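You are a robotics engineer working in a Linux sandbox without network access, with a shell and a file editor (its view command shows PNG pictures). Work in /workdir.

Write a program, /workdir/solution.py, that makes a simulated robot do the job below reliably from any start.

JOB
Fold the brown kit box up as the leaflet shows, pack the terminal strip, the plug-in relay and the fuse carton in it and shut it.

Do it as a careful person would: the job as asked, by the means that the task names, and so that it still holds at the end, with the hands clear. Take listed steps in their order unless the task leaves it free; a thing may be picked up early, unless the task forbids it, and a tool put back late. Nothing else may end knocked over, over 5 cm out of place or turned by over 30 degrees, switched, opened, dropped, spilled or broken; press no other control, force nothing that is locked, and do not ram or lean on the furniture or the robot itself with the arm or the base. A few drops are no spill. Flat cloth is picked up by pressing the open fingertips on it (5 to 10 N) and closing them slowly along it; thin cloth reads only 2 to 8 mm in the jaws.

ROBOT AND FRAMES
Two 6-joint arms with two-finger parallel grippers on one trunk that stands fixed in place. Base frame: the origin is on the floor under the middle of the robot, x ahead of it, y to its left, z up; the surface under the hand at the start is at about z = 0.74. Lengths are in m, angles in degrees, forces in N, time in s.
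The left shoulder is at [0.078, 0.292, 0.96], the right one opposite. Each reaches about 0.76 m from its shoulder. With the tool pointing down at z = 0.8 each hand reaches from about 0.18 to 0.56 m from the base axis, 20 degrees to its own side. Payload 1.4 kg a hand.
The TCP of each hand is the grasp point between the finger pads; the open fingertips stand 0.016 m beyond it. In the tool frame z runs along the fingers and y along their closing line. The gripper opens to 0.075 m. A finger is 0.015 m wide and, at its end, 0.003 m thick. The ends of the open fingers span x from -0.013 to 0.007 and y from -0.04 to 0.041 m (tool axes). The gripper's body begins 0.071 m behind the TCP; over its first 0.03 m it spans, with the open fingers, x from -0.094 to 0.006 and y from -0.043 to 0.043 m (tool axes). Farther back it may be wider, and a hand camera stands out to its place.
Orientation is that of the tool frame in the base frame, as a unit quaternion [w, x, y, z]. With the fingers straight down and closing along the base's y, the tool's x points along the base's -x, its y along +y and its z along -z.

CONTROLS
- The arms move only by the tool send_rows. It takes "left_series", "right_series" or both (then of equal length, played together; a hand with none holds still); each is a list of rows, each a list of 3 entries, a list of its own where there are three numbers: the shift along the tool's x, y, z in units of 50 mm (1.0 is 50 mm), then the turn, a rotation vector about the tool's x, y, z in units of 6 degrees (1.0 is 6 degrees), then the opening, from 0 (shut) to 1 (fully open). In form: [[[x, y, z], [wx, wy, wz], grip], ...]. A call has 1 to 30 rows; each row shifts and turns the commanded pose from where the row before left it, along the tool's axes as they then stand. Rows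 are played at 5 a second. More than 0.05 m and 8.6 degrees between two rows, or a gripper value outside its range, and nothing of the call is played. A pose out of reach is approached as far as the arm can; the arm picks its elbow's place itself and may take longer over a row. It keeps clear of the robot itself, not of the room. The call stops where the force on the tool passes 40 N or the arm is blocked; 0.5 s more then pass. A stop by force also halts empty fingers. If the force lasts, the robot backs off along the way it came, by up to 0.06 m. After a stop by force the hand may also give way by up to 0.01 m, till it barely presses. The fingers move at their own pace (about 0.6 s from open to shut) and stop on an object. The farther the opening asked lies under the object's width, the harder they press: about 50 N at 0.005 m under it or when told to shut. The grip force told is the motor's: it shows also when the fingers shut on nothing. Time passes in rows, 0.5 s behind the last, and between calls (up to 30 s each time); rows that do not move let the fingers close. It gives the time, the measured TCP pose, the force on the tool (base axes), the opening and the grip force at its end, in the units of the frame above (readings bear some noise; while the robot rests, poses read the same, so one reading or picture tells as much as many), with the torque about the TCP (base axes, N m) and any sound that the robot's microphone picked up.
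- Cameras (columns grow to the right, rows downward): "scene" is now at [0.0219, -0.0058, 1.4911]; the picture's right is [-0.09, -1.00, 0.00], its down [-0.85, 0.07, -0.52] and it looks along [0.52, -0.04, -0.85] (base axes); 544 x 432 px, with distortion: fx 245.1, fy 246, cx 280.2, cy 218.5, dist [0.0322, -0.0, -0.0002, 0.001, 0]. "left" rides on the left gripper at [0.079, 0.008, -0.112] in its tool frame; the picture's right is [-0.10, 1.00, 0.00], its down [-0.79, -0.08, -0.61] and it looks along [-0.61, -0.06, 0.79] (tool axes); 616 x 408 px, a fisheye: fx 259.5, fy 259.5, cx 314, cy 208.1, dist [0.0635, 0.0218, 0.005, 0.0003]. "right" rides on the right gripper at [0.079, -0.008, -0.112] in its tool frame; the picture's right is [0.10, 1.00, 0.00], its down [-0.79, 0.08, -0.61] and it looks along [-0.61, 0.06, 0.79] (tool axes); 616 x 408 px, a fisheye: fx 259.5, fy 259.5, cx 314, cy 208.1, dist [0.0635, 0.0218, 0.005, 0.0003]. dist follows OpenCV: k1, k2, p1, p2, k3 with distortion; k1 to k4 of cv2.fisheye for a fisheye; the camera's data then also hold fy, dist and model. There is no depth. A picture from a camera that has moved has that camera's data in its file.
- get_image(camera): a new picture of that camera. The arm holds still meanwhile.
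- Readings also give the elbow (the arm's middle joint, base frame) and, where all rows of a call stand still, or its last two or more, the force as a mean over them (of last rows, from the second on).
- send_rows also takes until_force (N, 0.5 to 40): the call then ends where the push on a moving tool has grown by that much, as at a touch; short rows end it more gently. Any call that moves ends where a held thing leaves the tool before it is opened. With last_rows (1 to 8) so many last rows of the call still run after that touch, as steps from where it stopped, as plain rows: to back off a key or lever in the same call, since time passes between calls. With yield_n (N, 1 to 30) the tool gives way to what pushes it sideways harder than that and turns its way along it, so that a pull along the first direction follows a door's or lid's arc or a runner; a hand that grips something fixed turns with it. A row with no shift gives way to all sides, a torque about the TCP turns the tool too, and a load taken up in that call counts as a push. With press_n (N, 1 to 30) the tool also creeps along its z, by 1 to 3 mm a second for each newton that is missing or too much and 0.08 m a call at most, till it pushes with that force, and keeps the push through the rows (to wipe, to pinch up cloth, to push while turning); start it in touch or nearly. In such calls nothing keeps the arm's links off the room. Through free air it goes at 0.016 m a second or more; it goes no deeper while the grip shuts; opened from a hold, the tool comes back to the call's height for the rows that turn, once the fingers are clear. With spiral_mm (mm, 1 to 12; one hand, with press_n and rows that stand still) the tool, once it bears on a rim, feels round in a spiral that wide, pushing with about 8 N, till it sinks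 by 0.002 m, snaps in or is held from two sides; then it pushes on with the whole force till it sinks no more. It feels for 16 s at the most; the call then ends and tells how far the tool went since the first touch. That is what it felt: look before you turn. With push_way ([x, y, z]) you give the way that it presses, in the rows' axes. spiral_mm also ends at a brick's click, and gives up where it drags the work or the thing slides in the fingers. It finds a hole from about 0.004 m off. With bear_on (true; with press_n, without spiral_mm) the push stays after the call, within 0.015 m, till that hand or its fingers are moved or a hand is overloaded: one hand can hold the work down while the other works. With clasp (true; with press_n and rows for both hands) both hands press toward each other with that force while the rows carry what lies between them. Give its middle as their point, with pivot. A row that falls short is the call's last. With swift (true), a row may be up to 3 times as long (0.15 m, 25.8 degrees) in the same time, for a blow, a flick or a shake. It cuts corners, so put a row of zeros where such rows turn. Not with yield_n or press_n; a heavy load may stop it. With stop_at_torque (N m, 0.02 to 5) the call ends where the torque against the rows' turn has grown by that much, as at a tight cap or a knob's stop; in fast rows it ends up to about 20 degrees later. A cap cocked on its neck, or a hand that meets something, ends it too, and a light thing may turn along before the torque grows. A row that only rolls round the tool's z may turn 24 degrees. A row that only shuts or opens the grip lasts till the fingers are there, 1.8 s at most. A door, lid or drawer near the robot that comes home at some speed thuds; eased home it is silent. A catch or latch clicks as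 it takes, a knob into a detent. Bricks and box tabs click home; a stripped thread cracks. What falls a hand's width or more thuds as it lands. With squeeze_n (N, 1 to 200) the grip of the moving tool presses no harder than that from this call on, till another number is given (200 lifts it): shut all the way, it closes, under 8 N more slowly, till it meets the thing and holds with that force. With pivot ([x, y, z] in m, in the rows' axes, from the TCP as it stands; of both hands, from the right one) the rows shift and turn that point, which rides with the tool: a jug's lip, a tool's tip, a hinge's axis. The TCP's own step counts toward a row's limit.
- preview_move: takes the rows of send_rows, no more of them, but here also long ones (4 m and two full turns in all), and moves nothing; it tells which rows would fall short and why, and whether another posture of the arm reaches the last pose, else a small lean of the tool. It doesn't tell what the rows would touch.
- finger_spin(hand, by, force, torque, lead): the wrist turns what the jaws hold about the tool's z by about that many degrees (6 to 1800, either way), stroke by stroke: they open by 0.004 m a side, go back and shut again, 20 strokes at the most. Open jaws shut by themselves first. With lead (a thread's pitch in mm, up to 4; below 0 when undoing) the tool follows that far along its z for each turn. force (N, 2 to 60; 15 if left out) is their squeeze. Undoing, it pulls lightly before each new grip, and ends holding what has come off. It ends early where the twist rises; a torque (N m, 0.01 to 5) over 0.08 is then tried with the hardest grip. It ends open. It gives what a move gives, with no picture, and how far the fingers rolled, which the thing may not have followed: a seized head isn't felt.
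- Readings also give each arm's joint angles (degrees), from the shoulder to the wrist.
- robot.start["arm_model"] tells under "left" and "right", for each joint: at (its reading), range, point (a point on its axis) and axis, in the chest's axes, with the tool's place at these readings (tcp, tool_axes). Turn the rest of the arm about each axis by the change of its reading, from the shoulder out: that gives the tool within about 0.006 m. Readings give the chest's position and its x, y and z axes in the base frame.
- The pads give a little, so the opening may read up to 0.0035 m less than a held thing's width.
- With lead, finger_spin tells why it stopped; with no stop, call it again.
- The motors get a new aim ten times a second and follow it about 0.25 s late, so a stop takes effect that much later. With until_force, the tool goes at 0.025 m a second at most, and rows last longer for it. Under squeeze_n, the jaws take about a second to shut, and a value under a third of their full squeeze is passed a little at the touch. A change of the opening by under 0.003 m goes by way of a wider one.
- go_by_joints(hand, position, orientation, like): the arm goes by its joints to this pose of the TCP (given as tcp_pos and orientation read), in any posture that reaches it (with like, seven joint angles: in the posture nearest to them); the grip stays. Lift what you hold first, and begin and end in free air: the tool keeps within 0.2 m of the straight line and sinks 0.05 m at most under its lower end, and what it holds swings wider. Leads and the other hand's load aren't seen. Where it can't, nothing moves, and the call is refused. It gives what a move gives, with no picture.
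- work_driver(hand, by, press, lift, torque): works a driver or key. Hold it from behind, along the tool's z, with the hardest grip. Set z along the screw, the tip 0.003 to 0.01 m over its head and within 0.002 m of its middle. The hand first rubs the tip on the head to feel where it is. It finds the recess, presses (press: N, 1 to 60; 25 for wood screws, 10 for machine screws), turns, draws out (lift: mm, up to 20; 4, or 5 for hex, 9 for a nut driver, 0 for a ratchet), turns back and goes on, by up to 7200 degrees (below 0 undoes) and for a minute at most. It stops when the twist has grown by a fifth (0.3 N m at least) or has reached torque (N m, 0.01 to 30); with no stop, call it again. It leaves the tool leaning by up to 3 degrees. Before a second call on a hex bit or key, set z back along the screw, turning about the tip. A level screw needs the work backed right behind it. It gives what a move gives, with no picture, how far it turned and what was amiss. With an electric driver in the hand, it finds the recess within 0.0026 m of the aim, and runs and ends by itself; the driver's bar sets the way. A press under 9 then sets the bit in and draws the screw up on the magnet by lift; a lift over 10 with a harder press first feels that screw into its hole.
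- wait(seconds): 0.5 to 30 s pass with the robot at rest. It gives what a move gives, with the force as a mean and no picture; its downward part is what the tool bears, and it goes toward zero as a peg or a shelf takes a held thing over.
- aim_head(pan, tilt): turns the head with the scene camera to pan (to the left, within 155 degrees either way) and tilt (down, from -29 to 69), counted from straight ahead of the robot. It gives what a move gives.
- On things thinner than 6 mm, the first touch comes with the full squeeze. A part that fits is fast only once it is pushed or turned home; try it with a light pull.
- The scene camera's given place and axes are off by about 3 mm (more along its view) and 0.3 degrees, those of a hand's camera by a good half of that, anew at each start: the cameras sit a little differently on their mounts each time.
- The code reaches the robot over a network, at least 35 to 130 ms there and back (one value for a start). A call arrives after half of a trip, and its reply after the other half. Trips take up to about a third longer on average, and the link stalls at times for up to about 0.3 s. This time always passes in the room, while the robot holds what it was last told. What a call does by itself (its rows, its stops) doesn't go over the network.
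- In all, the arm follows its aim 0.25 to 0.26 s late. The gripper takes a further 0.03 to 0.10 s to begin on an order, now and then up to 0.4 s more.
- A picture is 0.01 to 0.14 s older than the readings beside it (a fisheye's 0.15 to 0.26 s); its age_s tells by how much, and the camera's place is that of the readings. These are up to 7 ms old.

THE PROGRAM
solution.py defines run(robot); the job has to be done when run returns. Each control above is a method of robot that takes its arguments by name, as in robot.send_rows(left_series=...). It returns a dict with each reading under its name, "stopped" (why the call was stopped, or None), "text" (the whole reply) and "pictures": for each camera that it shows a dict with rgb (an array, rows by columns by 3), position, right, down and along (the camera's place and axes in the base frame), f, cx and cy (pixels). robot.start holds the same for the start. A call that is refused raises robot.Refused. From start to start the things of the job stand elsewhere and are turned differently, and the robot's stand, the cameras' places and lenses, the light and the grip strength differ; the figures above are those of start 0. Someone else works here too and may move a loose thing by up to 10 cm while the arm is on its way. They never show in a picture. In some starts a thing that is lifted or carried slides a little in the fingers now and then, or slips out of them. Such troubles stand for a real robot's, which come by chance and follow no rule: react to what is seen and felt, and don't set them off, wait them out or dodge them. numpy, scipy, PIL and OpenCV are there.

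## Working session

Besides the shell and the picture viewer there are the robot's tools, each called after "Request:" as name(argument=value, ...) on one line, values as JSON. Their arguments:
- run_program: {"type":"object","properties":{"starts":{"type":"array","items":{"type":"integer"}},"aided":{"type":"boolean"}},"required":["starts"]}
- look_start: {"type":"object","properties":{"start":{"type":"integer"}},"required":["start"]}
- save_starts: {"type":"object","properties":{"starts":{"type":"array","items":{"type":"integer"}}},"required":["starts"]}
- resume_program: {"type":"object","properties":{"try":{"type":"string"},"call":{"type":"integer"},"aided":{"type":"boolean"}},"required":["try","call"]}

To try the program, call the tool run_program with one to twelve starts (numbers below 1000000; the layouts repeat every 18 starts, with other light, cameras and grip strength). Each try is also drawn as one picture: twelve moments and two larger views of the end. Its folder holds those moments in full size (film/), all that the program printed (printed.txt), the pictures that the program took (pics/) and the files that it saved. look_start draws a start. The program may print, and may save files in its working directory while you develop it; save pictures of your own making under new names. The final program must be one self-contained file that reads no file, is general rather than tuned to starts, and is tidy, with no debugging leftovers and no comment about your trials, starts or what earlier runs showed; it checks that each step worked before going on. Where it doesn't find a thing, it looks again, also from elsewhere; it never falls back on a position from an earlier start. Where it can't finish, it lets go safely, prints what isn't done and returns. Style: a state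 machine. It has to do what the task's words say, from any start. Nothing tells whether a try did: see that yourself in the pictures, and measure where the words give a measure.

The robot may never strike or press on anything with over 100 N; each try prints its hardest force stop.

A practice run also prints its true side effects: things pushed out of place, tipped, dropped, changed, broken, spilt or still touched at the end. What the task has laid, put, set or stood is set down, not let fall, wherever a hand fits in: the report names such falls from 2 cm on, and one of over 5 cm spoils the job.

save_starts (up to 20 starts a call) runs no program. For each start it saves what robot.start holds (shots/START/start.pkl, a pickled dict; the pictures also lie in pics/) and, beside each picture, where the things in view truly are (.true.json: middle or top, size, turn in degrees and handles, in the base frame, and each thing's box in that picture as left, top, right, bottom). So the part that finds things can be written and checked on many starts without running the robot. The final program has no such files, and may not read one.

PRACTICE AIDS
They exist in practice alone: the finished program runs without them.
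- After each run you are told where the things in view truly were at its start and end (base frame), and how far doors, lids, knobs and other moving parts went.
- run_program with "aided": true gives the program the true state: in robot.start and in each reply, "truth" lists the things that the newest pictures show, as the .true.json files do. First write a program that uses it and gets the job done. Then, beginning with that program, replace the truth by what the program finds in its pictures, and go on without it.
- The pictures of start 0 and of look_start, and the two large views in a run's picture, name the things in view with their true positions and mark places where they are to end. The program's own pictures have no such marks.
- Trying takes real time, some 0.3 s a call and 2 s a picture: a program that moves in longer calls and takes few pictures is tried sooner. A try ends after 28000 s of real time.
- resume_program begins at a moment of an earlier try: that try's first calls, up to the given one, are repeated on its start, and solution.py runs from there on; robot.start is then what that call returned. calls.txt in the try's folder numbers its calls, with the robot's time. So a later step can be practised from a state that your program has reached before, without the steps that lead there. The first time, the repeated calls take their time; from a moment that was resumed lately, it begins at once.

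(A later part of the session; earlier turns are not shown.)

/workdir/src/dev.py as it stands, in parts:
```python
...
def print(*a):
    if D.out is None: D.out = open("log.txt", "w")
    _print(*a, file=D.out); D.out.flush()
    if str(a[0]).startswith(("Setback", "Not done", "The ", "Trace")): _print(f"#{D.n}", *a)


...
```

```bash
cd /workdir && python3 w/calls.py 068_start28 632 650 q | cut -c1-330; python3 w/calls.py 068_start28 560 632 q | grep ' r \[' | sed 's/ l \[.* r \[/ r [/' | cut -c1-200
```

```text
#632 stand_b<front l [-1,-151,113] off[-1,-1,2] g75/0 F[-2,1,-0] q[19,17,110,50,76,-69] dq[0.0,-0.3,-0.1,0.1,0.3,0.0] c[0.2,-1.0,0.5,-0.5,0.5,-0.4] front=90 top=81 inner=98 s+=89 fe+=90 fe-=90  
#633 shift<take_st l [1,-21,93] off[1,-1,2] g41/0 F[3,-3,0] q[35,36,87,53,81,-17] dq[-0.1,-0.1,-0.4,0.9,0.1,0.0] c[0.2,0.4,-0.7,0.9,0.5,0.2] r [-20,204,101] off[-20,-18,10] g0/44 F[2,1,-1] q[16,21,107,41,70,-35] dq[-2.7,-0.5,-1.1,-3.1,-9.3,-3.0] c[1.2,1.6,-0.1,-0.1,1.6,0.4] be+=94 s-=89 be-=93  
#636 settle<look l [-1,-22,91] off[0,0,-0] g0/16 F[-2,1,1] q[35,36,87,52,80,-17] dq[-0.1,0.2,-0.3,0.3,-0.2,0.2] c[0.2,0.4,0.5,-0.5,-0.5,0.3]   
#639 shift<take_st l [0,-18,14] off[0,2,3] g0/17 F[-1,-1,1] q[35,44,94,38,80,-18] dq[0.1,-0.2,-0.2,0.3,-0.2,-0.1] c[0.2,0.4,0.5,-0.5,-0.5,-0.4] r [-19,195,20] off[-19,-27,9] g0/44 F[-1,1,1] q[18,31,113,24,70,-33] dq[-1.3,0.1,-1.9,-2.5,-8.9,-1.0] c[-0.1,1.6,1.6,-0.1,1.6,0.4]   
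#640 shift<take_st l [-2,-20,5] off[-2,-0,2] g0/17 F[-0,1,1] q[35,45,94,36,80,-18] dq[-0.2,-0.2,-0.1,0.2,-0.1,-0.2] c[-0.2,0.4,0.5,-0.5,0.4,-0.4] r [-16,189,12] off[-16,-33,9] g0/45 F[2,1,2] q[19,33,114,23,71,-33] dq[-0.1,0.1,-2.0,-2.3,-8.7,-0.6] c[1.2,1.6,1.6,-0.1,1.6,0.4]   
#641 shift<take_st l [4,-23,5] off[2,-2,1] g0/17 F[-4,3,5] q[35,45,95,37,80,-17] dq[0.0,-0.0,-0.1,0.8,0.1,0.0] c[0.2,1.1,2.1,3.2,1.0,0.3] r [11,189,11] off[10,-32,7] g0/44 F[-0,-1,-1] q[19,32,115,26,69,-33] dq[0.1,-0.0,-0.7,1.1,-10.4,-0.9] c[1.8,0.1,2.9,3.9,-0.7,1.1]   
#642 shift<take_st l [46,-53,4] off[5,-4,-0] g0/16 F[-4,2,4] q[35,36,111,30,80,-17] dq[-0.1,-0.1,0.4,0.9,-0.2,-0.2] c[0.2,0.9,2.1,3.2,0.1,0.3] r [43,162,15] off[4,-31,11] g0/44 F[-2,-1,-0] q[26,27,124,19,70,-27] dq[-0.4,-1.4,0.1,-1.2,-10.4,-1.1] c[1.8,-0.0,2.8,1.8,-0.8,1.0]   
#643 shift<take_st l [42,-49,92] off[0,-0,0] g0/16 F[1,-0,-1] q[35,26,104,46,80,-17] dq[-0.0,-0.0,-0.1,0.1,-0.0,0.1] c[0.2,-1.0,-0.4,0.4,0.4,0.3] r [22,178,112] off[-18,-15,21] g0/44 F[-2,-2,-1] q[23,12,117,36,71,-29] dq[-3.4,-3.6,0.3,-3.1,-8.6,-3.2] c[1.2,-1.5,-0.1,1.6,1.6,0.4]   
#644 stand_b<shift l [-1,-149,114] off[-1,1,3] g75/0 F[-1,0,0] q[17,7,122,48,76,-71] dq[-0.0,-0.5,-0.1,0.1,-0.2,0.0] c[-0.2,-1.0,0.5,0.4,-0.5,-0.4] r [-14,260,118] off[-14,-10,7] g75/0 F[-1,-0,0] q[13,4,125,40,65,-75] dq[-5.7,-1.2,1.0,-3.0,-11.3,-6.9] c[-0.1,-1.5,1.6,1.6,-0.1,-1.6]   
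#647 prise<raise_p r [-79,194,51] off[-20,-26,23] g75/0 F[4,2,0] q[27,44,83,48,82,-66] dq[-0.7,-2.9,-2.2,-1.0,-7.3,-2.5] c[1.2,1.6,-0.1,1.6,1.6,0.4]   
#648 settle<look r [-73,192,49] off[-14,-28,21] g75/0 F[-0,-0,1] q[27,44,83,49,82,-65] dq[-0.3,-2.8,-1.8,-0.7,-7.2,-1.4] c[1.6,1.6,1.6,1.6,1.6,1.6]   
#649 settle<look r [-73,192,49] off[-14,-28,21] g75/0 F[0,-0,1] q[27,44,83,49,82,-65] dq[-0.3,-2.8,-1.7,-0.7,-7.2,-1.4] c[1.6,1.6,1.6,1.6,1.6,1.6]   
#650 settle<look   
#560 brace<raise_f r [17,59,3] off[-3,-1,-1] g0/21 F[-0,-1,2] q[29,41,114,2,58,37] dq[0.1,0.3,-0.3,-0.7,0.4,-0.5] c[0.5,3.4,3.5,4.0,9.7,-1.7] front=58 top=34 inner=17 s+=88 fe+=86 be+=94 s-=85 fe-=85 
#564 lift<raise_f r [1,49,148] off[-20,-11,53] g0/21 F[0,-0,-1] q[25,23,111,15,47,37] dq[-3.1,-3.9,-0.5,-4.4,-10.3,0.3] c[-0.1,-1.5,-0.2,0.5,-0.6,-0.1]   
#570 __init_<hold_fl r [6,47,137] off[-14,-13,46] g0/21 F[-1,-1,1] q[25,23,113,15,47,37] dq[-2.4,-3.1,-0.3,-3.9,-9.9,0.6] c[0.4,0.1,1.1,0.5,0.1,-0.1]   
#571 settle<look r [15,47,126] off[-5,-13,34] g0/21 F[1,1,0] q[26,24,113,15,49,36] dq[-1.3,-2.3,0.2,-3.2,-8.3,-0.3] c[1.6,1.6,1.3,1.6,1.6,-0.4]   
#572 settle<look r [12,45,128] off[-8,-15,37] g0/21 F[2,1,-1] q[26,24,113,15,49,37] dq[-1.3,-2.3,-0.4,-3.0,-8.2,0.4] c[1.6,1.6,-0.2,1.6,1.6,0.7]   
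#573 settle<look r [13,46,127] off[-7,-14,35] g0/21 F[0,0,1] q[26,24,113,16,49,37] dq[-1.3,-2.2,-0.4,-2.7,-8.2,-0.0] c[1.6,1.6,1.2,1.6,1.6,-0.3]   
#574 settle<look r [16,47,124] off[-4,-13,33] g0/21 F[2,1,1] q[27,24,113,16,49,36] dq[-1.2,-2.2,0.1,-2.7,-8.1,-0.3] c[1.6,1.6,1.4,1.6,1.6,-0.3]   
#577 __init_<hold_fl r [2,33,52] off[-18,-27,40] g0/21 F[1,1,1] q[27,37,114,-1,48,38] dq[-0.7,-1.7,-1.5,-5.0,-9.0,2.2] c[-0.1,1.6,1.4,-0.9,-0.6,-0.3]   
#578 settle<__init_ r [13,33,46] off[-7,-27,34] g0/20 F[1,1,1] q[28,37,115,0,49,36] dq[0.5,-1.7,-1.0,-3.5,-7.7,0.7] c[1.6,1.6,1.6,1.6,1.6,-1.4]   
#579 settle<__init_ r [9,39,44] off[-11,-21,32] g0/21 F[-0,-1,1] q[27,37,115,1,50,36] dq[-0.4,-1.6,-1.0,-3.2,-7.6,0.5] c[-0.1,1.6,1.6,1.6,1.6,-1.6]   
#580 settle<__init_ r [13,36,44] off[-7,-24,32] g0/22 F[0,-1,2] q[27,37,115,1,50,36] dq[0.2,-1.6,-0.9,-3.2,-7.5,0.4] c[1.3,1.6,1.6,1.6,1.6,-1.6]   
#581 settle<__init_ r [10,39,44] off[-10,-21,32] g0/21 F[1,0,0] q[27,37,115,1,50,36] dq[-0.4,-1.5,-1.1,-3.0,-7.6,0.3] c[-0.1,1.6,1.6,1.6,1.6,-1.6]   
#582 __init_<hold_fl r [21,57,2] off[1,-3,-3] g0/21 F[-2,-0,2] q[28,41,115,3,58,33] dq[0.8,0.3,-0.5,0.1,0.4,-2.5] c[1.2,3.0,4.0,5.9,12.4,-4.2]   
#589 brace<roll_fr r [20,58,3] off[0,-2,-2] g0/21 F[1,-1,1] q[28,40,115,3,58,35] dq[0.5,0.3,-0.4,0.1,0.5,-1.1] c[0.3,3.3,4.0,3.5,10.6,-2.1]   
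#604 lift<roll_fr r [3,50,143] off[-16,-9,48] g0/21 F[0,0,-2] q[24,23,112,16,47,37] dq[-3.0,-3.7,-0.1,-3.7,-9.6,1.0] c[-0.1,-1.5,-0.1,1.6,-0.1,0.4]   
#610 stand_b<front r [-15,261,116] off[-15,-9,5] g75/0 F[-1,-1,-1] q[8,13,115,44,66,-80] dq[-4.6,-0.2,0.1,-2.4,-10.3,-6.0] c[-0.1,-1.5,1.6,1.6,1.6,-1.6]   
```

```bash
cd /workdir && for a in "18 324 327" "18 349 352" "23 395 398" "24 256 259" "28 118 122" "32 303 306" "32 937 940"; do set -- $a; echo "-- $1"; python3 w/calls.py 068_start$1 $2 $3 q | sed 's/front=.*//; s/top=.*//' | cut -c1-200; done
```

```text
-- 18
#324 prise<raise_p l [87,-31,0] off[5,-1,-2] g64/12 F[3,1,23] q[45,40,105,32,90,-47] dq[-0.1,0.2,-0.1,0.8,-1.1,0.0] c[-0.5,6.8,2.2,-1.2,-4.8,-0.4] s+=13  
#325 prise<raise_p l [75,-31,1] off[3,-1,-2] g64/8 F[3,-1,24] q[43,44,97,42,86,-50] dq[0.3,0.5,-0.2,0.4,0.1,0.0] c[-0.5,7.0,2.1,-3.2,-4.1,-1.1] s+=22  
#326 prise<raise_p l [75,-31,1] off[2,-1,-3] g60/9 F[3,1,22] q[40,48,88,52,81,-53] dq[0.2,0.4,0.1,0.1,0.3,0.1] c[-0.5,7.0,1.9,-6.8,-2.0,-1.9] s+=33  
#327 prise<raise_p l [77,-34,5] off[5,-4,1] g56/0 F[-1,0,-0] q[39,53,79,63,78,-55] dq[0.4,-0.2,0.5,0.7,0.8,0.4] c[-0.5,7.0,1.6,-10.0,-0.3,-2.5] s+=16  stopped in row 3 (left hand): the force on the to
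-- 18
#349 settle<look l [137,-26,41] off[-5,4,1] g44/0 F[0,-0,-0] q[44,15,136,-0,87,-51] dq[0.1,0.2,0.0,-1.7,0.3,0.2] c[0.4,-1.6,-1.4,1.6,0.4,0.7] s+=16  
#352 take_ed<clamp l [142,-29,4] off[-0,1,-2] g44/0 F[0,-2,2] q[44,22,138,-8,86,-51] dq[-0.1,0.6,-0.0,-0.6,-0.4,-0.1] c[0.4,1.1,0.2,-0.1,0.4,0.7]   stopped in row 5 (left hand): the force on the too
-- 23
#395 prise<raise_p l [90,-30,-2] off[7,0,-5] g67/15 F[3,2,20] q[52,35,114,24,91,-41] dq[0.0,0.3,0.5,-0.2,-1.7,0.4] c[-0.5,6.6,2.4,0.6,-4.9,0.2] s-=88  
#396 prise<raise_p l [76,-30,-2] off[6,0,-5] g67/12 F[1,2,19] q[50,38,107,32,86,-43] dq[0.2,0.7,0.2,-0.1,-0.9,0.6] c[-0.5,6.8,2.4,-0.7,-4.7,-0.4] s+=10  
#397 prise<raise_p l [75,-31,-3] off[5,-1,-6] g66/9 F[4,2,19] q[48,41,101,39,83,-46] dq[0.4,1.0,0.1,-0.2,-0.2,0.6] c[-0.5,6.8,2.3,-3.1,-3.0,-1.0] s+=18  
#398 prise<raise_p l [75,-31,1] off[4,-1,-2] g62/0 F[-3,2,4] q[46,44,95,48,79,-48] dq[0.3,0.7,-0.3,0.7,-0.1,0.6] c[-0.5,6.8,2.1,-5.7,-1.4,-1.5] s+=6  stopped in row 3 (left hand): the force on the too
-- 24
#256 prise<raise_p l [88,-31,-2] off[5,-1,-4] g63/10 F[3,0,21] q[51,36,113,31,91,-45] dq[0.2,0.7,0.0,0.3,-0.8,0.1] c[-0.5,5.9,1.8,-2.7,-4.5,0.1] s+=10 s-=88  
#257 prise<raise_p l [76,-31,-2] off[3,-1,-5] g63/7 F[4,-1,21] q[48,39,106,39,86,-48] dq[0.3,0.6,0.6,-1.0,0.2,0.1] c[-0.5,6.0,1.7,-4.7,-4.0,-1.0] s+=19  
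#258 prise<raise_p l [76,-30,-3] off[2,-0,-6] g58/10 F[4,-0,20] q[45,43,98,48,81,-51] dq[0.3,0.5,0.9,-1.4,0.3,0.1] c[-0.5,6.1,1.5,-8.0,-1.7,-1.8] s+=27  
#259 prise<raise_p l [79,-33,0] off[6,-3,-4] g54/0 F[-1,1,0] q[43,48,90,59,77,-55] dq[0.5,0.5,0.5,0.2,0.4,0.1] c[-0.5,6.1,1.3,-11.2,-0.0,-2.4] s+=13  stopped in row 3 (left hand): the force on the too
-- 28
#118 settle<prise l [-67,-31,8] off[1,-1,-1] g75/0 F[-1,1,-0] q[33,61,64,62,88,-57] dq[-0.1,0.2,-0.1,0.2,-0.1,-0.0] c[-0.2,-0.9,0.6,-0.5,-0.2,-0.3] s-=10  
#119 settle<prise l [-67,-30,9] off[1,0,-1] g75/0 F[-2,0,0] q[33,61,64,62,88,-58] dq[0.1,-0.1,0.4,-0.2,-0.0,-0.2] c[0.1,-1.0,0.6,-0.6,-0.1,-0.3]   
#120 settle<prise l [-68,-31,10] off[0,-1,0] g75/0 F[-0,-0,1] q[33,61,64,62,88,-57] dq[-0.1,-0.0,-0.1,0.2,-0.1,0.1] c[-0.2,0.6,-0.5,0.5,-0.1,0.3]   
#121 prise<raise_p l [-84,-29,3] off[-0,1,1] g74/0 F[5,-2,19] q[33,62,63,61,88,-57] dq[0.1,0.0,-0.3,0.2,0.2,0.4] c[0.1,5.6,2.2,-8.6,-2.2,-0.7]   
#122 prise<raise_p l [-85,-30,4] off[-3,-0,2] g60/0 F[-0,-0,1] q[33,60,67,58,89,-57] dq[0.0,-0.2,-0.1,-0.2,0.6,0.2] c[0.4,5.8,3.6,-6.5,-3.7,0.4]   stopped in row 4 (left hand): the force on the too
-- 32
#303 settle<take_ed l [139,-28,8] off[-2,2,1] g48/0 F[1,1,-1] q[43,21,137,-0,81,-48] dq[-0.1,0.1,-0.4,-0.2,-0.2,-0.1] c[-0.2,-1.3,-0.9,1.6,-0.3,-0.2] s+=21  
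#304 settle<take_ed l [139,-29,7] off[-2,1,1] g48/0 F[-1,0,-1] q[43,21,138,-0,81,-47] dq[-0.0,-0.0,-0.1,-0.2,0.0,0.0] c[-0.1,-1.3,0.2,1.6,0.6,0.2]   
#305 settle<take_ed l [139,-29,7] off[-2,1,1] g48/0 F[-0,1,-1] q[43,21,138,-0,81,-47] dq[-0.1,-0.0,-0.1,-0.2,0.0,-0.0] c[-0.1,-1.3,0.3,1.6,0.6,0.2]   
#306 take_ed<clamp l [134,-30,4] off[1,-0,2] g48/0 F[-1,-1,2] q[43,21,138,-1,81,-47] dq[0.1,-0.6,0.2,0.3,0.0,0.2] c[-0.1,1.0,0.7,0.9,-0.0,-0.1]   stopped in row 3 (left hand): the force on the too
-- 32
#937 settle<take_ed r [133,220,5] off[3,-0,-1] g42/0 F[-0,-0,1] q[37,8,158,-12,84,-56] dq[0.2,0.1,0.2,0.0,-0.3,0.3] c[-0.7,1.2,0.1,-1.2,-0.1,-1.3] 
#938 settle<take_ed r [129,220,8] off[-1,-0,2] g42/0 F[1,0,-0] q[37,7,158,-12,85,-56] dq[0.1,-0.4,0.2,-0.2,0.4,0.0] c[-0.8,-0.1,-1.0,-1.2,1.2,-1.4]   
#939 settle<take_ed r [133,220,7] off[2,-0,0] g42/0 F[1,0,0] q[37,7,158,-12,84,-56] dq[0.1,-0.4,0.2,0.4,-0.3,0.0] c[-0.8,1.1,-1.1,0.1,-0.1,-1.4]   
#940 take_ed<clamp r [129,223,4] off[7,3,1] g28/0 F[0,0,4] q[37,9,158,-12,84,-56] dq[0.3,-1.3,0.0,2.7,-0.1,0.2] c[-0.8,1.6,-0.6,0.3,0.8,-1.2]   stopped in row 3 (right hand): the force on the to
```

```bash
cd /workdir && python3 w/calls.py 068_start30 770 812 a | cut -c1-190 | grep -v settle; python3 w/calls.py 068_start20 828 842 a | cut -c1-190 | grep -v settle
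```

```text
#770 stand_b<flap l [90,-154,113] off[3,3,2] g75/0 F[-0,0,1] r [0,270,110] off[0,-0,-1] g75/0 F[-5,-2,-0] front=90 top=81 inner=98 flap=54 s+=89 fe+=90 w+=97 fe-=90 w-=91  
#771 __init_<scoop l [21,-111,121] off[1,-1,-1] g51/0 F[-0,-0,-0] r [2,270,110] off[2,-0,-1] g75/0 F[-2,-1,-1] s-=89  
#772 __init_<__init_ l [20,-72,87] off[0,-0,-0] g51/0 F[-2,-0,-0] r [2,270,110] off[2,-0,-1] g75/0 F[-2,-1,0]   
#775 __init_<__init_ l [23,-73,59] off[3,-1,-1] g51/0 F[1,0,1] r [2,270,110] off[2,-0,-1] g75/0 F[-2,-1,0]   
#777 __init_<__init_ l [20,-75,49] off[-0,-3,-3] g51/0 F[-0,2,14] r [2,270,110] off[2,-0,-1] g75/0 F[-2,-1,-0]   
#778 scoop<back_wa l [20,-75,49] off[-0,-3,-3] g51/0 F[-0,0,13] r [25,346,71] off[-0,1,-0] g0/39 F[-1,1,1] be+=93  
#781 scoop<back_wa l [20,-76,49] off[0,-2,-3] g51/0 F[-1,1,12] r [25,316,12] off[0,-0,1] g0/39 F[1,-0,0]   
#782 scoop<back_wa l [20,-76,49] off[1,-3,-3] g51/0 F[-1,0,13] r [25,218,162] off[-0,2,0] g0/39 F[2,1,0] lid=24 flap=57  
#783 brace<scoop l [20,-75,51] off[1,-2,-2] g51/0 F[-4,-0,8] r [25,218,162] off[-0,2,0] g0/39 F[1,2,-1]   
#784 scoop<back_wa l [20,-75,51] off[1,-1,-2] g51/0 F[-2,1,9] r [27,36,193] off[2,1,-2] g0/39 F[3,2,-0] lid=79  
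#785 wait<scoop l [20,-74,50] off[1,-1,-2] g51/0 F[-3,0,9] r [27,35,194] off[2,0,-2] g0/39 F[2,2,1] back=6 be-=92  
#786 scoop<back_wa l [20,-74,50] off[1,-1,-2] g51/0 F[-2,-0,10] r [27,306,151] off[2,1,-1] g0/40 F[3,-2,0] lid=27 flap=54  
#787 lift<leave l [17,-72,56] off[-2,1,2] g51/0 F[0,0,-2] r [26,307,150] off[1,1,-1] g0/39 F[3,-1,0]   
#788 leave<scoop l [19,-160,134] off[-1,-0,2] g60/0 F[2,0,-1] r [26,307,151] off[1,2,-1] g0/40 F[2,-2,0]   
#791 travel<gauge l [19,-155,142] off[-1,-0,1] g41/0 F[-2,-0,-1] r [23,309,151] off[1,2,-1] g0/39 F[1,-2,0]   
#794 __init_<scoop l [19,-111,124] off[-1,-1,2] g50/0 F[-2,-0,-0] r [21,310,151] off[1,2,-1] g0/39 F[2,-1,-0]   
#795 __init_<__init_ l [20,-73,89] off[-0,-1,1] g50/0 F[0,0,-0] r [21,310,151] off[1,2,-1] g0/40 F[1,-2,-0]   
#800 __init_<__init_ l [22,-72,58] off[2,-0,-1] g50/0 F[-1,-0,1] r [25,309,151] off[1,2,-1] g0/39 F[0,-2,1]   
#802 __init_<__init_ l [20,-76,49] off[0,-4,-3] g50/0 F[1,1,13] r [25,309,151] off[1,2,-1] g0/39 F[1,-2,1]   
#803 scoop<back_wa l [20,-76,49] off[0,-4,-3] g50/0 F[-0,1,13] r [25,346,71] off[0,1,-1] g0/40 F[-4,1,-0]   
#809 withdra<run l [23,-74,53] off[2,2,4] g75/0 F[1,-0,3] r [33,344,70] off[4,-1,-1] g0/39 F[2,-1,0]   
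#810 withdra<run l [23,-74,53] off[2,2,4] g75/0 F[-1,-0,3] r [33,344,70] off[0,0,0] g0/39 F[2,-0,0]   
#811 travel<withdra l [20,-110,115] off[-1,-1,1] g75/0 F[-2,0,-2] r [33,344,71] off[-0,-0,0] g0/38 F[2,-0,-0]   
#812 travel<withdra l [20,-110,115] off[-2,-1,1] g75/0 F[0,0,-0] r [33,378,130] off[1,-1,-1] g0/39 F[2,-2,-0]   
#829 __init_<__init_ l [20,-73,53] off[-0,-1,1] g50/0 F[-1,2,9] r [1,272,110] off[1,3,-1] g74/0 F[-1,-2,-0]   
#830 scoop<back_wa l [20,-73,53] off[-0,-1,1] g50/0 F[-2,0,11] r [26,346,71] off[1,1,-0] g0/15 F[-2,1,-1] be+=93  
#835 scoop<back_wa l [20,-73,53] off[0,-1,1] g50/0 F[-2,-0,10] r [25,317,12] off[-0,1,1] g0/15 F[3,-3,2]   
#837 scoop<back_wa l [20,-74,54] off[0,-1,1] g50/0 F[-2,0,11] r [24,218,163] off[-1,3,1] g0/15 F[0,2,-0] lid=15 flap=65  
#838 brace<scoop l [19,-73,53] off[-0,-0,0] g50/0 F[1,-0,14] r [24,218,163] off[-1,3,1] g0/15 F[1,2,-1]   
#839 scoop<back_wa l [19,-73,53] off[-0,-0,0] g50/1 F[1,-1,14] r [24,31,209] off[-1,-4,14] g0/15 F[3,1,2] flap=70  
#840 wait<scoop l [19,-73,53] off[-0,-0,0] g50/0 F[1,-1,14] r [24,30,209] off[-1,-5,14] g0/15 F[2,1,3] lid=12  
#841 scoop<back_wa l [19,-73,53] off[-0,-0,0] g50/1 F[1,1,14] r [25,306,153] off[0,0,1] g0/15 F[3,-2,0] lid=0 flap=54  
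#842 lift<leave l [20,-71,56] off[0,2,3] g50/1 F[-1,0,-0] r [25,306,152] off[-0,1,1] g0/15 F[2,-2,1] top=83  
```

```bash
cd /workdir && python3 - <<'E'
import pickle,numpy as np
for s,a,b in ((30,770,828),(20,830,843),(32,0,0)):
    C=pickle.load(open(f'runs/068_start{s}/calls.pkl','rb'));last=None
    for c in C:
        if a<=c['n']<=b and c['tbox']:
            t=c['tbox'];k=(np.round(np.array(t['centre'])*1000).tolist(),t['yaw'],t.get('tilt'),c['true'].get('back'),c['true'].get('lid'))
            if k!=last: print(c['n'],c['where'][0],k,np.round(c['box'][:2,3]))
            last=k
E
grep -n "#7[789]\|#80\|#82" runs/068_start30/log.txt | cut -c1-150
```

```text
770 stand_by ([432.0, 60.0, 741.0], -178.0, 0, -0.0, 0.0) [424.  51.]
771 __init__ ([432.0, 60.0, 741.0], -178.0, 0, None, 0.0) [424.  51.]
782 scoop ([433.0, 60.0, 743.0], -178.0, 1, None, 24.1) [424.  50.]
783 brace ([433.0, 60.0, 743.0], -178.0, 1, None, 24.2) [424.  50.]
784 scoop ([432.0, 61.0, 743.0], -178.0, 1, None, 78.7) [424.  50.]
785 wait ([432.0, 61.0, 741.0], -178.0, 0, 6.1, None) [424.  50.]
786 scoop ([432.0, 61.0, 741.0], -178.0, 0, None, 26.9) [424.  50.]
809 withdraw ([439.0, 60.0, 741.0], -179.0, 0, None, 26.9) [426.  52.]
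815 retire ([439.0, 60.0, 741.0], -179.0, 0, 6.2, 26.9) [426.  52.]
816 retire ([439.0, 60.0, 741.0], -179.0, 0, None, 26.9) [426.  52.]
826 shift ([434.0, 127.0, 750.0], -175.0, 6, 6.3, 23.5) [430.  52.]
830 scoop ([406.0, 55.0, 742.0], 179.0, 0, None, 0.0) [404.  52.]
837 scoop ([406.0, 55.0, 743.0], 179.0, 1, None, 14.9) [403.  52.]
839 scoop ([406.0, 55.0, 741.0], 179.0, 0, None, 14.6) [403.  52.]
840 wait ([406.0, 55.0, 741.0], 179.0, 0, None, 11.8) [403.  52.]
841 scoop ([406.0, 55.0, 741.0], 179.0, 0, None, 0.1) [403.  52.]
842 lift ([406.0, 54.0, 741.0], 179.0, 0, None, -0.0) [403.  52.]
19:  #79 p13 sight terminal strip fit 0.92 [401.8 357.7] 9 true [407. 360. 750.] 10.0 tilt 0
20:> #79 t106 r140 take plug-in relay
142:== #770 t1356 r2041 back_wall
143:> #770 t1356 r2041 scoop
144:  #774 p122 look l 0.66 box 432,60,-178 err [-7.  -8.3 -1.3]
145:  #780 p123 look r 0.85 box 432,60,-178 err [-7.6 -9.7 -1.3] be+ 93(+1)
146:  #793 p125 gauge l 0.85 box 432,61,-178 err [-9.3 -8.7 -1.8] lid 27(-27)!!
148:> #793 t1413 r2175 scoop
149:  #799 p126 look l 0.67 box 432,61,-178 err [-7.9 -9.  -1.3]
150:  #808 p127 look r 0.23 box 432,61,-178 err [-6.3 -9.3 -0.9]
153:  #825 p130 gauge l 0.86 box 439,60,-179 err [-8.5 -7.7 -0.9]
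154:== #825 t1463 r2295 back_wall
155:> #825 t1463 r2295 shift [401.  49. 180.]
156:  #828 p131 find_again r 0.21 box 434,127,-175 err [  7.  -72.7  -1.3] lid 24(+4) be- 92(+2)
```

```bash
cd /workdir && cat > w/pri.py <<'E'
# every prise: panel, per call angle/gap/grip/Fz, height of both fingertips
import pickle,sys,glob,numpy as np
for d in sorted(glob.glob('/workdir/runs/'+sys.argv[1]+'*')):
    C=pickle.load(open(d+'/calls.pkl','rb'));runs=[];T={}
    for c in C:
        T={**T,**c['true']};c['T']=T
        if c['where'][0]=='prise':
            if not runs or c['n']-runs[-1][-1]['n']>4: runs.append([])
            runs[-1].append(c)
    k=0
    for r in runs:
        if r[0]['where'][1]!=sys.argv[2] or len(r)<3: continue
        h='left' if r[0]['near']>0 else 'right';m=np.array([r[0]['near'],1,1])
        r=[c for c in r if c[h]['force'][2]>6];k+=1
        if k>int(sys.argv[3]) or not r: continue
        def tips(c):
            T=np.linalg.inv(c['box'])@c[h]['tool'];g=c[h]['gap'];P=sorted([(T@[0,s*g/2,16,1])[:3]*m for s in (1,-1)],key=lambda p:p[1])
            return f"v{P[0][1]:.0f},{P[1][1]:.0f} z{P[0][2]:.0f},{P[1][2]:.0f}"
        print(d[-2:],r[0]['n'],tips(r[0]),'>',tips(r[1]) if len(r)>1 else '',' | '.join(f"{c['T']['front']:.0f},{c['T']['top']:.0f},{c['T']['inner']:.0f} g{c[h]['gap']:.0f}/{c[h]['grip']:.0f}" for c in r[1:]))
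E
python3 w/pri.py 068 front 3
```

```text
18 566 v-189,-115 z-1,2 > v-184,-115 z-1,1 -0,1,0 g68/7 | -0,5,5 g68/13 | -0,11,10 g67/9 | -0,17,14 g62/8 | -0,23,14 g58/6 | -0,6,-1 g21/0
18 592 v-188,-113 z-1,2 > v-184,-111 z-1,2 -0,6,-1 g73/7 | -0,12,3 g72/12 | -0,18,8 g71/6 | -0,24,12 g66/8 | -0,29,14 g63/7 | -0,33,12 g53/6
20 497 v-189,-114 z-2,1 > v-185,-114 z-2,1 -0,1,0 g70/9 | -0,6,6 g68/11 | -0,12,11 g68/6 | -0,17,15 g66/6 | -0,25,15 g65/7 | -0,33,15 g64/5 | -0,40,15 g62/4
21 611 v-190,-116 z-2,1 > v-183,-116 z-2,1 -0,0,-0 g67/10 | -0,6,5 g67/7 | -0,11,11 g63/9 | -0,1,-1 g50/0
21 630 v-189,-114 z-2,2 > v-182,-117 z-2,1 -0,1,-1 g65/15 | -0,6,4 g64/10 | -0,11,9 g63/6 | -0,16,14 g62/7 | -0,23,14 g61/5 | -0,7,-1 g27/0
21 656 v-187,-113 z-2,1 > v-181,-112 z-2,0 -0,7,-1 g69/12 | -0,13,3 g69/9 | -0,20,8 g65/8 | -0,25,11 g64/8 | -0,30,14 g59/5 | 1,30,12 g49/4 | 0,30,18 g41/4
23 884 v-190,-115 z-4,-1 > v-183,-115 z-3,-1 -0,0,-0 g69/12 | -0,5,5 g68/8 | -0,11,11 g65/9 | -0,16,14 g62/8 | -0,21,14 g58/6 | -0,5,-1 g37/0
23 902 v-190,-116 z-3,-0 > v-183,-118 z-2,-0 -0,5,-1 g66/9 | -0,10,3 g65/7 | -0,16,8 g62/9 | -0,20,12 g59/7 | -0,19,12 g49/13 | -0,22,15 g49/6 | -2,2,0 g0/45
23 946 v-187,-113 z-4,-1 > v-182,-115 z-3,-1 -0,6,-0 g67/8 | -0,12,4 g63/10 | -0,17,8 g59/8 | -0,21,11 g56/7 | -0,22,12 g49/7 | -0,24,15 g49/5 | -0,22,21 g43/8
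24 666 v-189,-115 z-3,-1 > v-184,-115 z-3,-1 -0,0,-0 g69/14 | -0,6,5 g69/11 | -0,11,10 g68/7 | -0,1,-0 g51/0
24 682 v-189,-114 z-3,0 > v-184,-117 z-3,-1 -0,1,-0 g67/7 | -0,6,5 g65/11 | -0,11,10 g64/7 | -0,16,15 g64/9 | -0,23,15 g62/9 | -0,31,15 g60/6 | -0,36,14 g56/6
25 442 v-189,-115 z-2,1 > v-184,-116 z-2,1 -0,0,0 g68/7 | -0,6,5 g68/9 | -0,12,11 g67/9 | -0,17,15 g66/8 | -0,24,15 g65/9 | -0,32,15 g63/7 | -0,40,15 g62/5
27 480 v-188,-114 z-1,2 > v-183,-113 z-1,1 -0,0,-0 g70/7 | -0,5,4 g69/9 | -0,11,10 g69/9 | -0,17,14 g67/8 | -0,24,15 g66/7 | -0,32,15 g64/5 | -0,40,15 g62/5
27 505 v-188,-115 z-0,2 > v-182,-114 z-1,2 -0,15,-1 g68/12 | -0,21,3 g67/8 | -0,28,7 g64/13 | -0,34,10 g60/7 | -0,38,12 g56/6 | -0,39,12 g48/13 | -0,42,15 g47/9
28 503 v-188,-114 z-1,1 > v-184,-114 z-1,2 -0,0,0 g69/14 | -0,6,5 g69/11 | -0,11,11 g68/7 | -0,16,15 g64/10 | -0,4,0 g47/0
28 524 v-187,-113 z-0,3 > v-183,-113 z-0,2 -0,4,0 g70/8 | -0,9,5 g68/11 | -0,16,10 g67/6 | -0,21,15 g66/5 | -0,27,17 g64/6 | -0,32,17 g57/6 | -0,34,18 g54/5
29 611 v-190,-116 z-5,-2 > v-184,-115 z-4,-2 -0,0,-0 g70/13 | -0,6,5 g69/10 | -0,12,11 g68/6 | -0,0,-0 g49/0
29 631 v-190,-115 z-5,-2 > v-184,-116 z-5,-3 -0,1,-0 g68/12 | -0,6,5 g68/10 | -0,11,11 g63/8 | -0,1,-1 g50/0
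29 652 v-191,-116 z-5,-2 > v-186,-117 z-4,-3 -0,1,-1 g69/13 | -0,6,5 g68/10 | -0,12,10 g68/6 | -0,1,-1 g48/0
30 428 v-190,-116 z-3,0 > v-184,-118 z-3,-1 -0,1,-0 g67/8 | -0,6,5 g66/8 | -0,11,10 g65/9 | -0,16,15 g64/9 | -0,24,14 g62/5 | 0,30,14 g56/6 | -0,10,-1 g43/0
30 450 v-189,-115 z-3,0 > v-185,-116 z-3,-1 -0,10,-1 g69/13 | -0,16,3 g68/9 | -0,22,8 g64/10 | -0,27,11 g59/8 | -0,27,11 g48/6
32 492 v-190,-115 z-2,0 > v-185,-116 z-2,0 -0,0,-0 g69/11 | -0,6,5 g68/9 | -0,11,11 g63/9 | -0,1,-0 g42/0
32 509 v-189,-114 z-1,1 > v-185,-116 z-1,1 -0,1,-0 g69/13 | -0,6,5 g68/10 | -0,11,11 g66/0 | -0,15,14 g62/7 | -0,4,-1 g33/0
32 527 v-189,-115 z-1,1 > v-184,-116 z-2,-0 -0,4,-1 g68/10 | -0,9,3 g68/8 | -0,15,9 g64/12 | -0,20,13 g63/7 | -0,25,15 g60/8 | 1,28,12 g49/5
35 656 v-190,-116 z-3,-0 > v-183,-118 z-3,-1 -0,1,0 g65/8 | -0,6,5 g63/11 | -0,11,10 g63/7 | -0,16,15 g62/9 | -0,23,15 g60/8 | -0,8,-1 g23/0
35 682 v-186,-112 z-4,-1 > v-181,-114 z-3,-1 -0,7,-1 g67/7 | -0,13,3 g65/10 | -0,20,7 g64/10 | -0,25,11 g63/9 | -0,30,14 g61/7 | 1,34,13 g56/2 | -0,7,-0 g28/0
```

```bash
cd /workdir && python3 w/calls.py 068_start18 661 676 | cut -c1-150; python3 w/calls.py 068_start25 558 570 | cut -c1-150;  python3 w/calls.py 068_start27 651 662 | cut -c1-150
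```

```text
#661 roll_fr<front l [6,-141,71] off[-6,2,-1] g50/0 F[-0,-0,1] front=50 top=17 inner=6 s+=84 fe+=87 be+=94 s-=82 fe-=87 be-=93  
#662 settle<look l [9,-143,70] off[-3,1,-2] g50/0 F[3,1,0]   
#663 settle<look l [7,-144,70] off[-5,-0,-2] g50/0 F[1,0,0]   
#664 settle<look l [6,-144,71] off[-6,-0,-1] g50/0 F[0,0,-0]   
#665 settle<look l [6,-144,70] off[-6,-0,-2] g50/0 F[-1,-0,-1]   
#668 brace<roll_fr r [21,62,-1] off[1,4,-5] g0/39 F[0,-1,12]   
#669 roll_fr<front l [8,-113,76] off[-4,-0,-7] g50/0 F[-2,-1,-1] front=62  
#670 roll_fr<front l [5,-74,82] off[-7,0,-4] g50/0 F[-0,-1,1] front=87 top=21 fe+=89 fe-=89  
#671 roll_fr<front l [5,-52,58] off[-7,-3,3] g43/1 F[3,-3,7] front=91 top=51 inner=27 fe+=102 fe-=98  
#672 roll_fr<front l [6,-51,38] off[-6,-1,2] g36/1 F[1,-2,6] inner=72 fe+=94 s-=85 fe-=94  
#673 roll_fr<front l [5,-61,16] off[-7,-3,-5] g24/4 F[-0,1,4] front=89 inner=108 s+=87 fe+=90 s-=87 fe-=90  
#674 roll_fr<front l [4,-76,14] off[-8,-2,-1] g8/50 F[-2,2,0] front=91 top=57 inner=122  
#675 roll_fr<front l [6,-75,12] off[-6,-2,-3] g8/31 F[3,-3,15] top=59  
#676 roll_fr<front l [6,-75,12] off[-6,-2,-3] g9/20 F[-2,1,15] inner=120  
#558 roll_fr<front l [10,-81,74] off[-2,-1,-0] g32/0 F[-0,-0,1] front=52 top=53 inner=57 s+=88 fe+=87 be+=95 s-=88 fe-=87 be-=94  
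#559 settle<look l [13,-80,74] off[1,-0,0] g32/0 F[-2,-1,-0]   
#562 brace<roll_fr r [20,62,-0] off[0,3,-5] g0/38 F[1,4,16]   
#563 roll_fr<front l [10,-73,70] off[-2,-6,17] g43/0 F[1,-9,14] front=46 top=75 inner=42  
#564 roll_fr<front l [11,-79,23] off[-1,-29,-13] g37/2 F[1,-5,4] front=15 top=78 inner=68 fe+=89 fe-=89  
#565 roll_fr<front l [12,-84,13] off[-0,-26,-8] g26/3 F[-1,-4,4] front=0 top=81 inner=75 fe-=87  
#566 roll_fr<front l [12,-117,36] off[-0,-43,20] g2/52 F[-3,-7,13] top=46 inner=56 fe+=87  
#567 roll_fr<front l [12,-118,29] off[0,-45,14] g2/28 F[-2,-5,30] top=2 inner=102  
#568 roll_fr<front l [11,-116,29] off[-1,-43,14] g3/24 F[-0,-4,27] inner=105  
#569 roll_fr<front l [12,-105,22] off[-0,-31,7] g10/18 F[-1,-1,24] inner=126  
#570 roll_fr<front l [12,-88,4] off[-0,-15,-11] g17/8 F[2,-2,14] top=38 inner=143  
#651 roll_fr<front l [11,-83,74] off[-1,-2,-1] g50/0 F[-0,-1,1] front=51 top=51 inner=63 s+=87 fe+=88 be+=94 s-=88 fe-=87 be-=94  
#652 settle<look l [11,-81,75] off[-1,-0,-0] g50/0 F[-2,-1,-0]   
#655 brace<roll_fr r [21,58,3] off[1,-2,-1] g0/37 F[3,-0,2]   
#656 roll_fr<front l [11,-68,54] off[-1,1,-0] g42/1 F[-1,-1,2] top=54  
#657 roll_fr<front l [11,-51,48] off[-1,-3,-8] g42/0 F[0,-1,1] front=69 s+=92 fe+=104 s-=91 fe-=101  
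#658 roll_fr<front l [10,-49,45] off[-2,1,9] g39/13 F[2,-4,13] front=75 top=24 inner=95 fe+=106 s-=88 fe-=88  
#659 roll_fr<front l [9,-49,44] off[-3,9,23] g34/44 F[-1,-2,19] front=80 top=5 inner=113  
#660 roll_fr<front l [9,-58,44] off[-3,15,29] g30/51 F[-1,-2,16] front=82 top=2 inner=116  
#661 roll_fr<front l [11,-59,38] off[-1,15,23] g30/25 F[1,-3,31]   
#662 roll_fr<front front=84  
```

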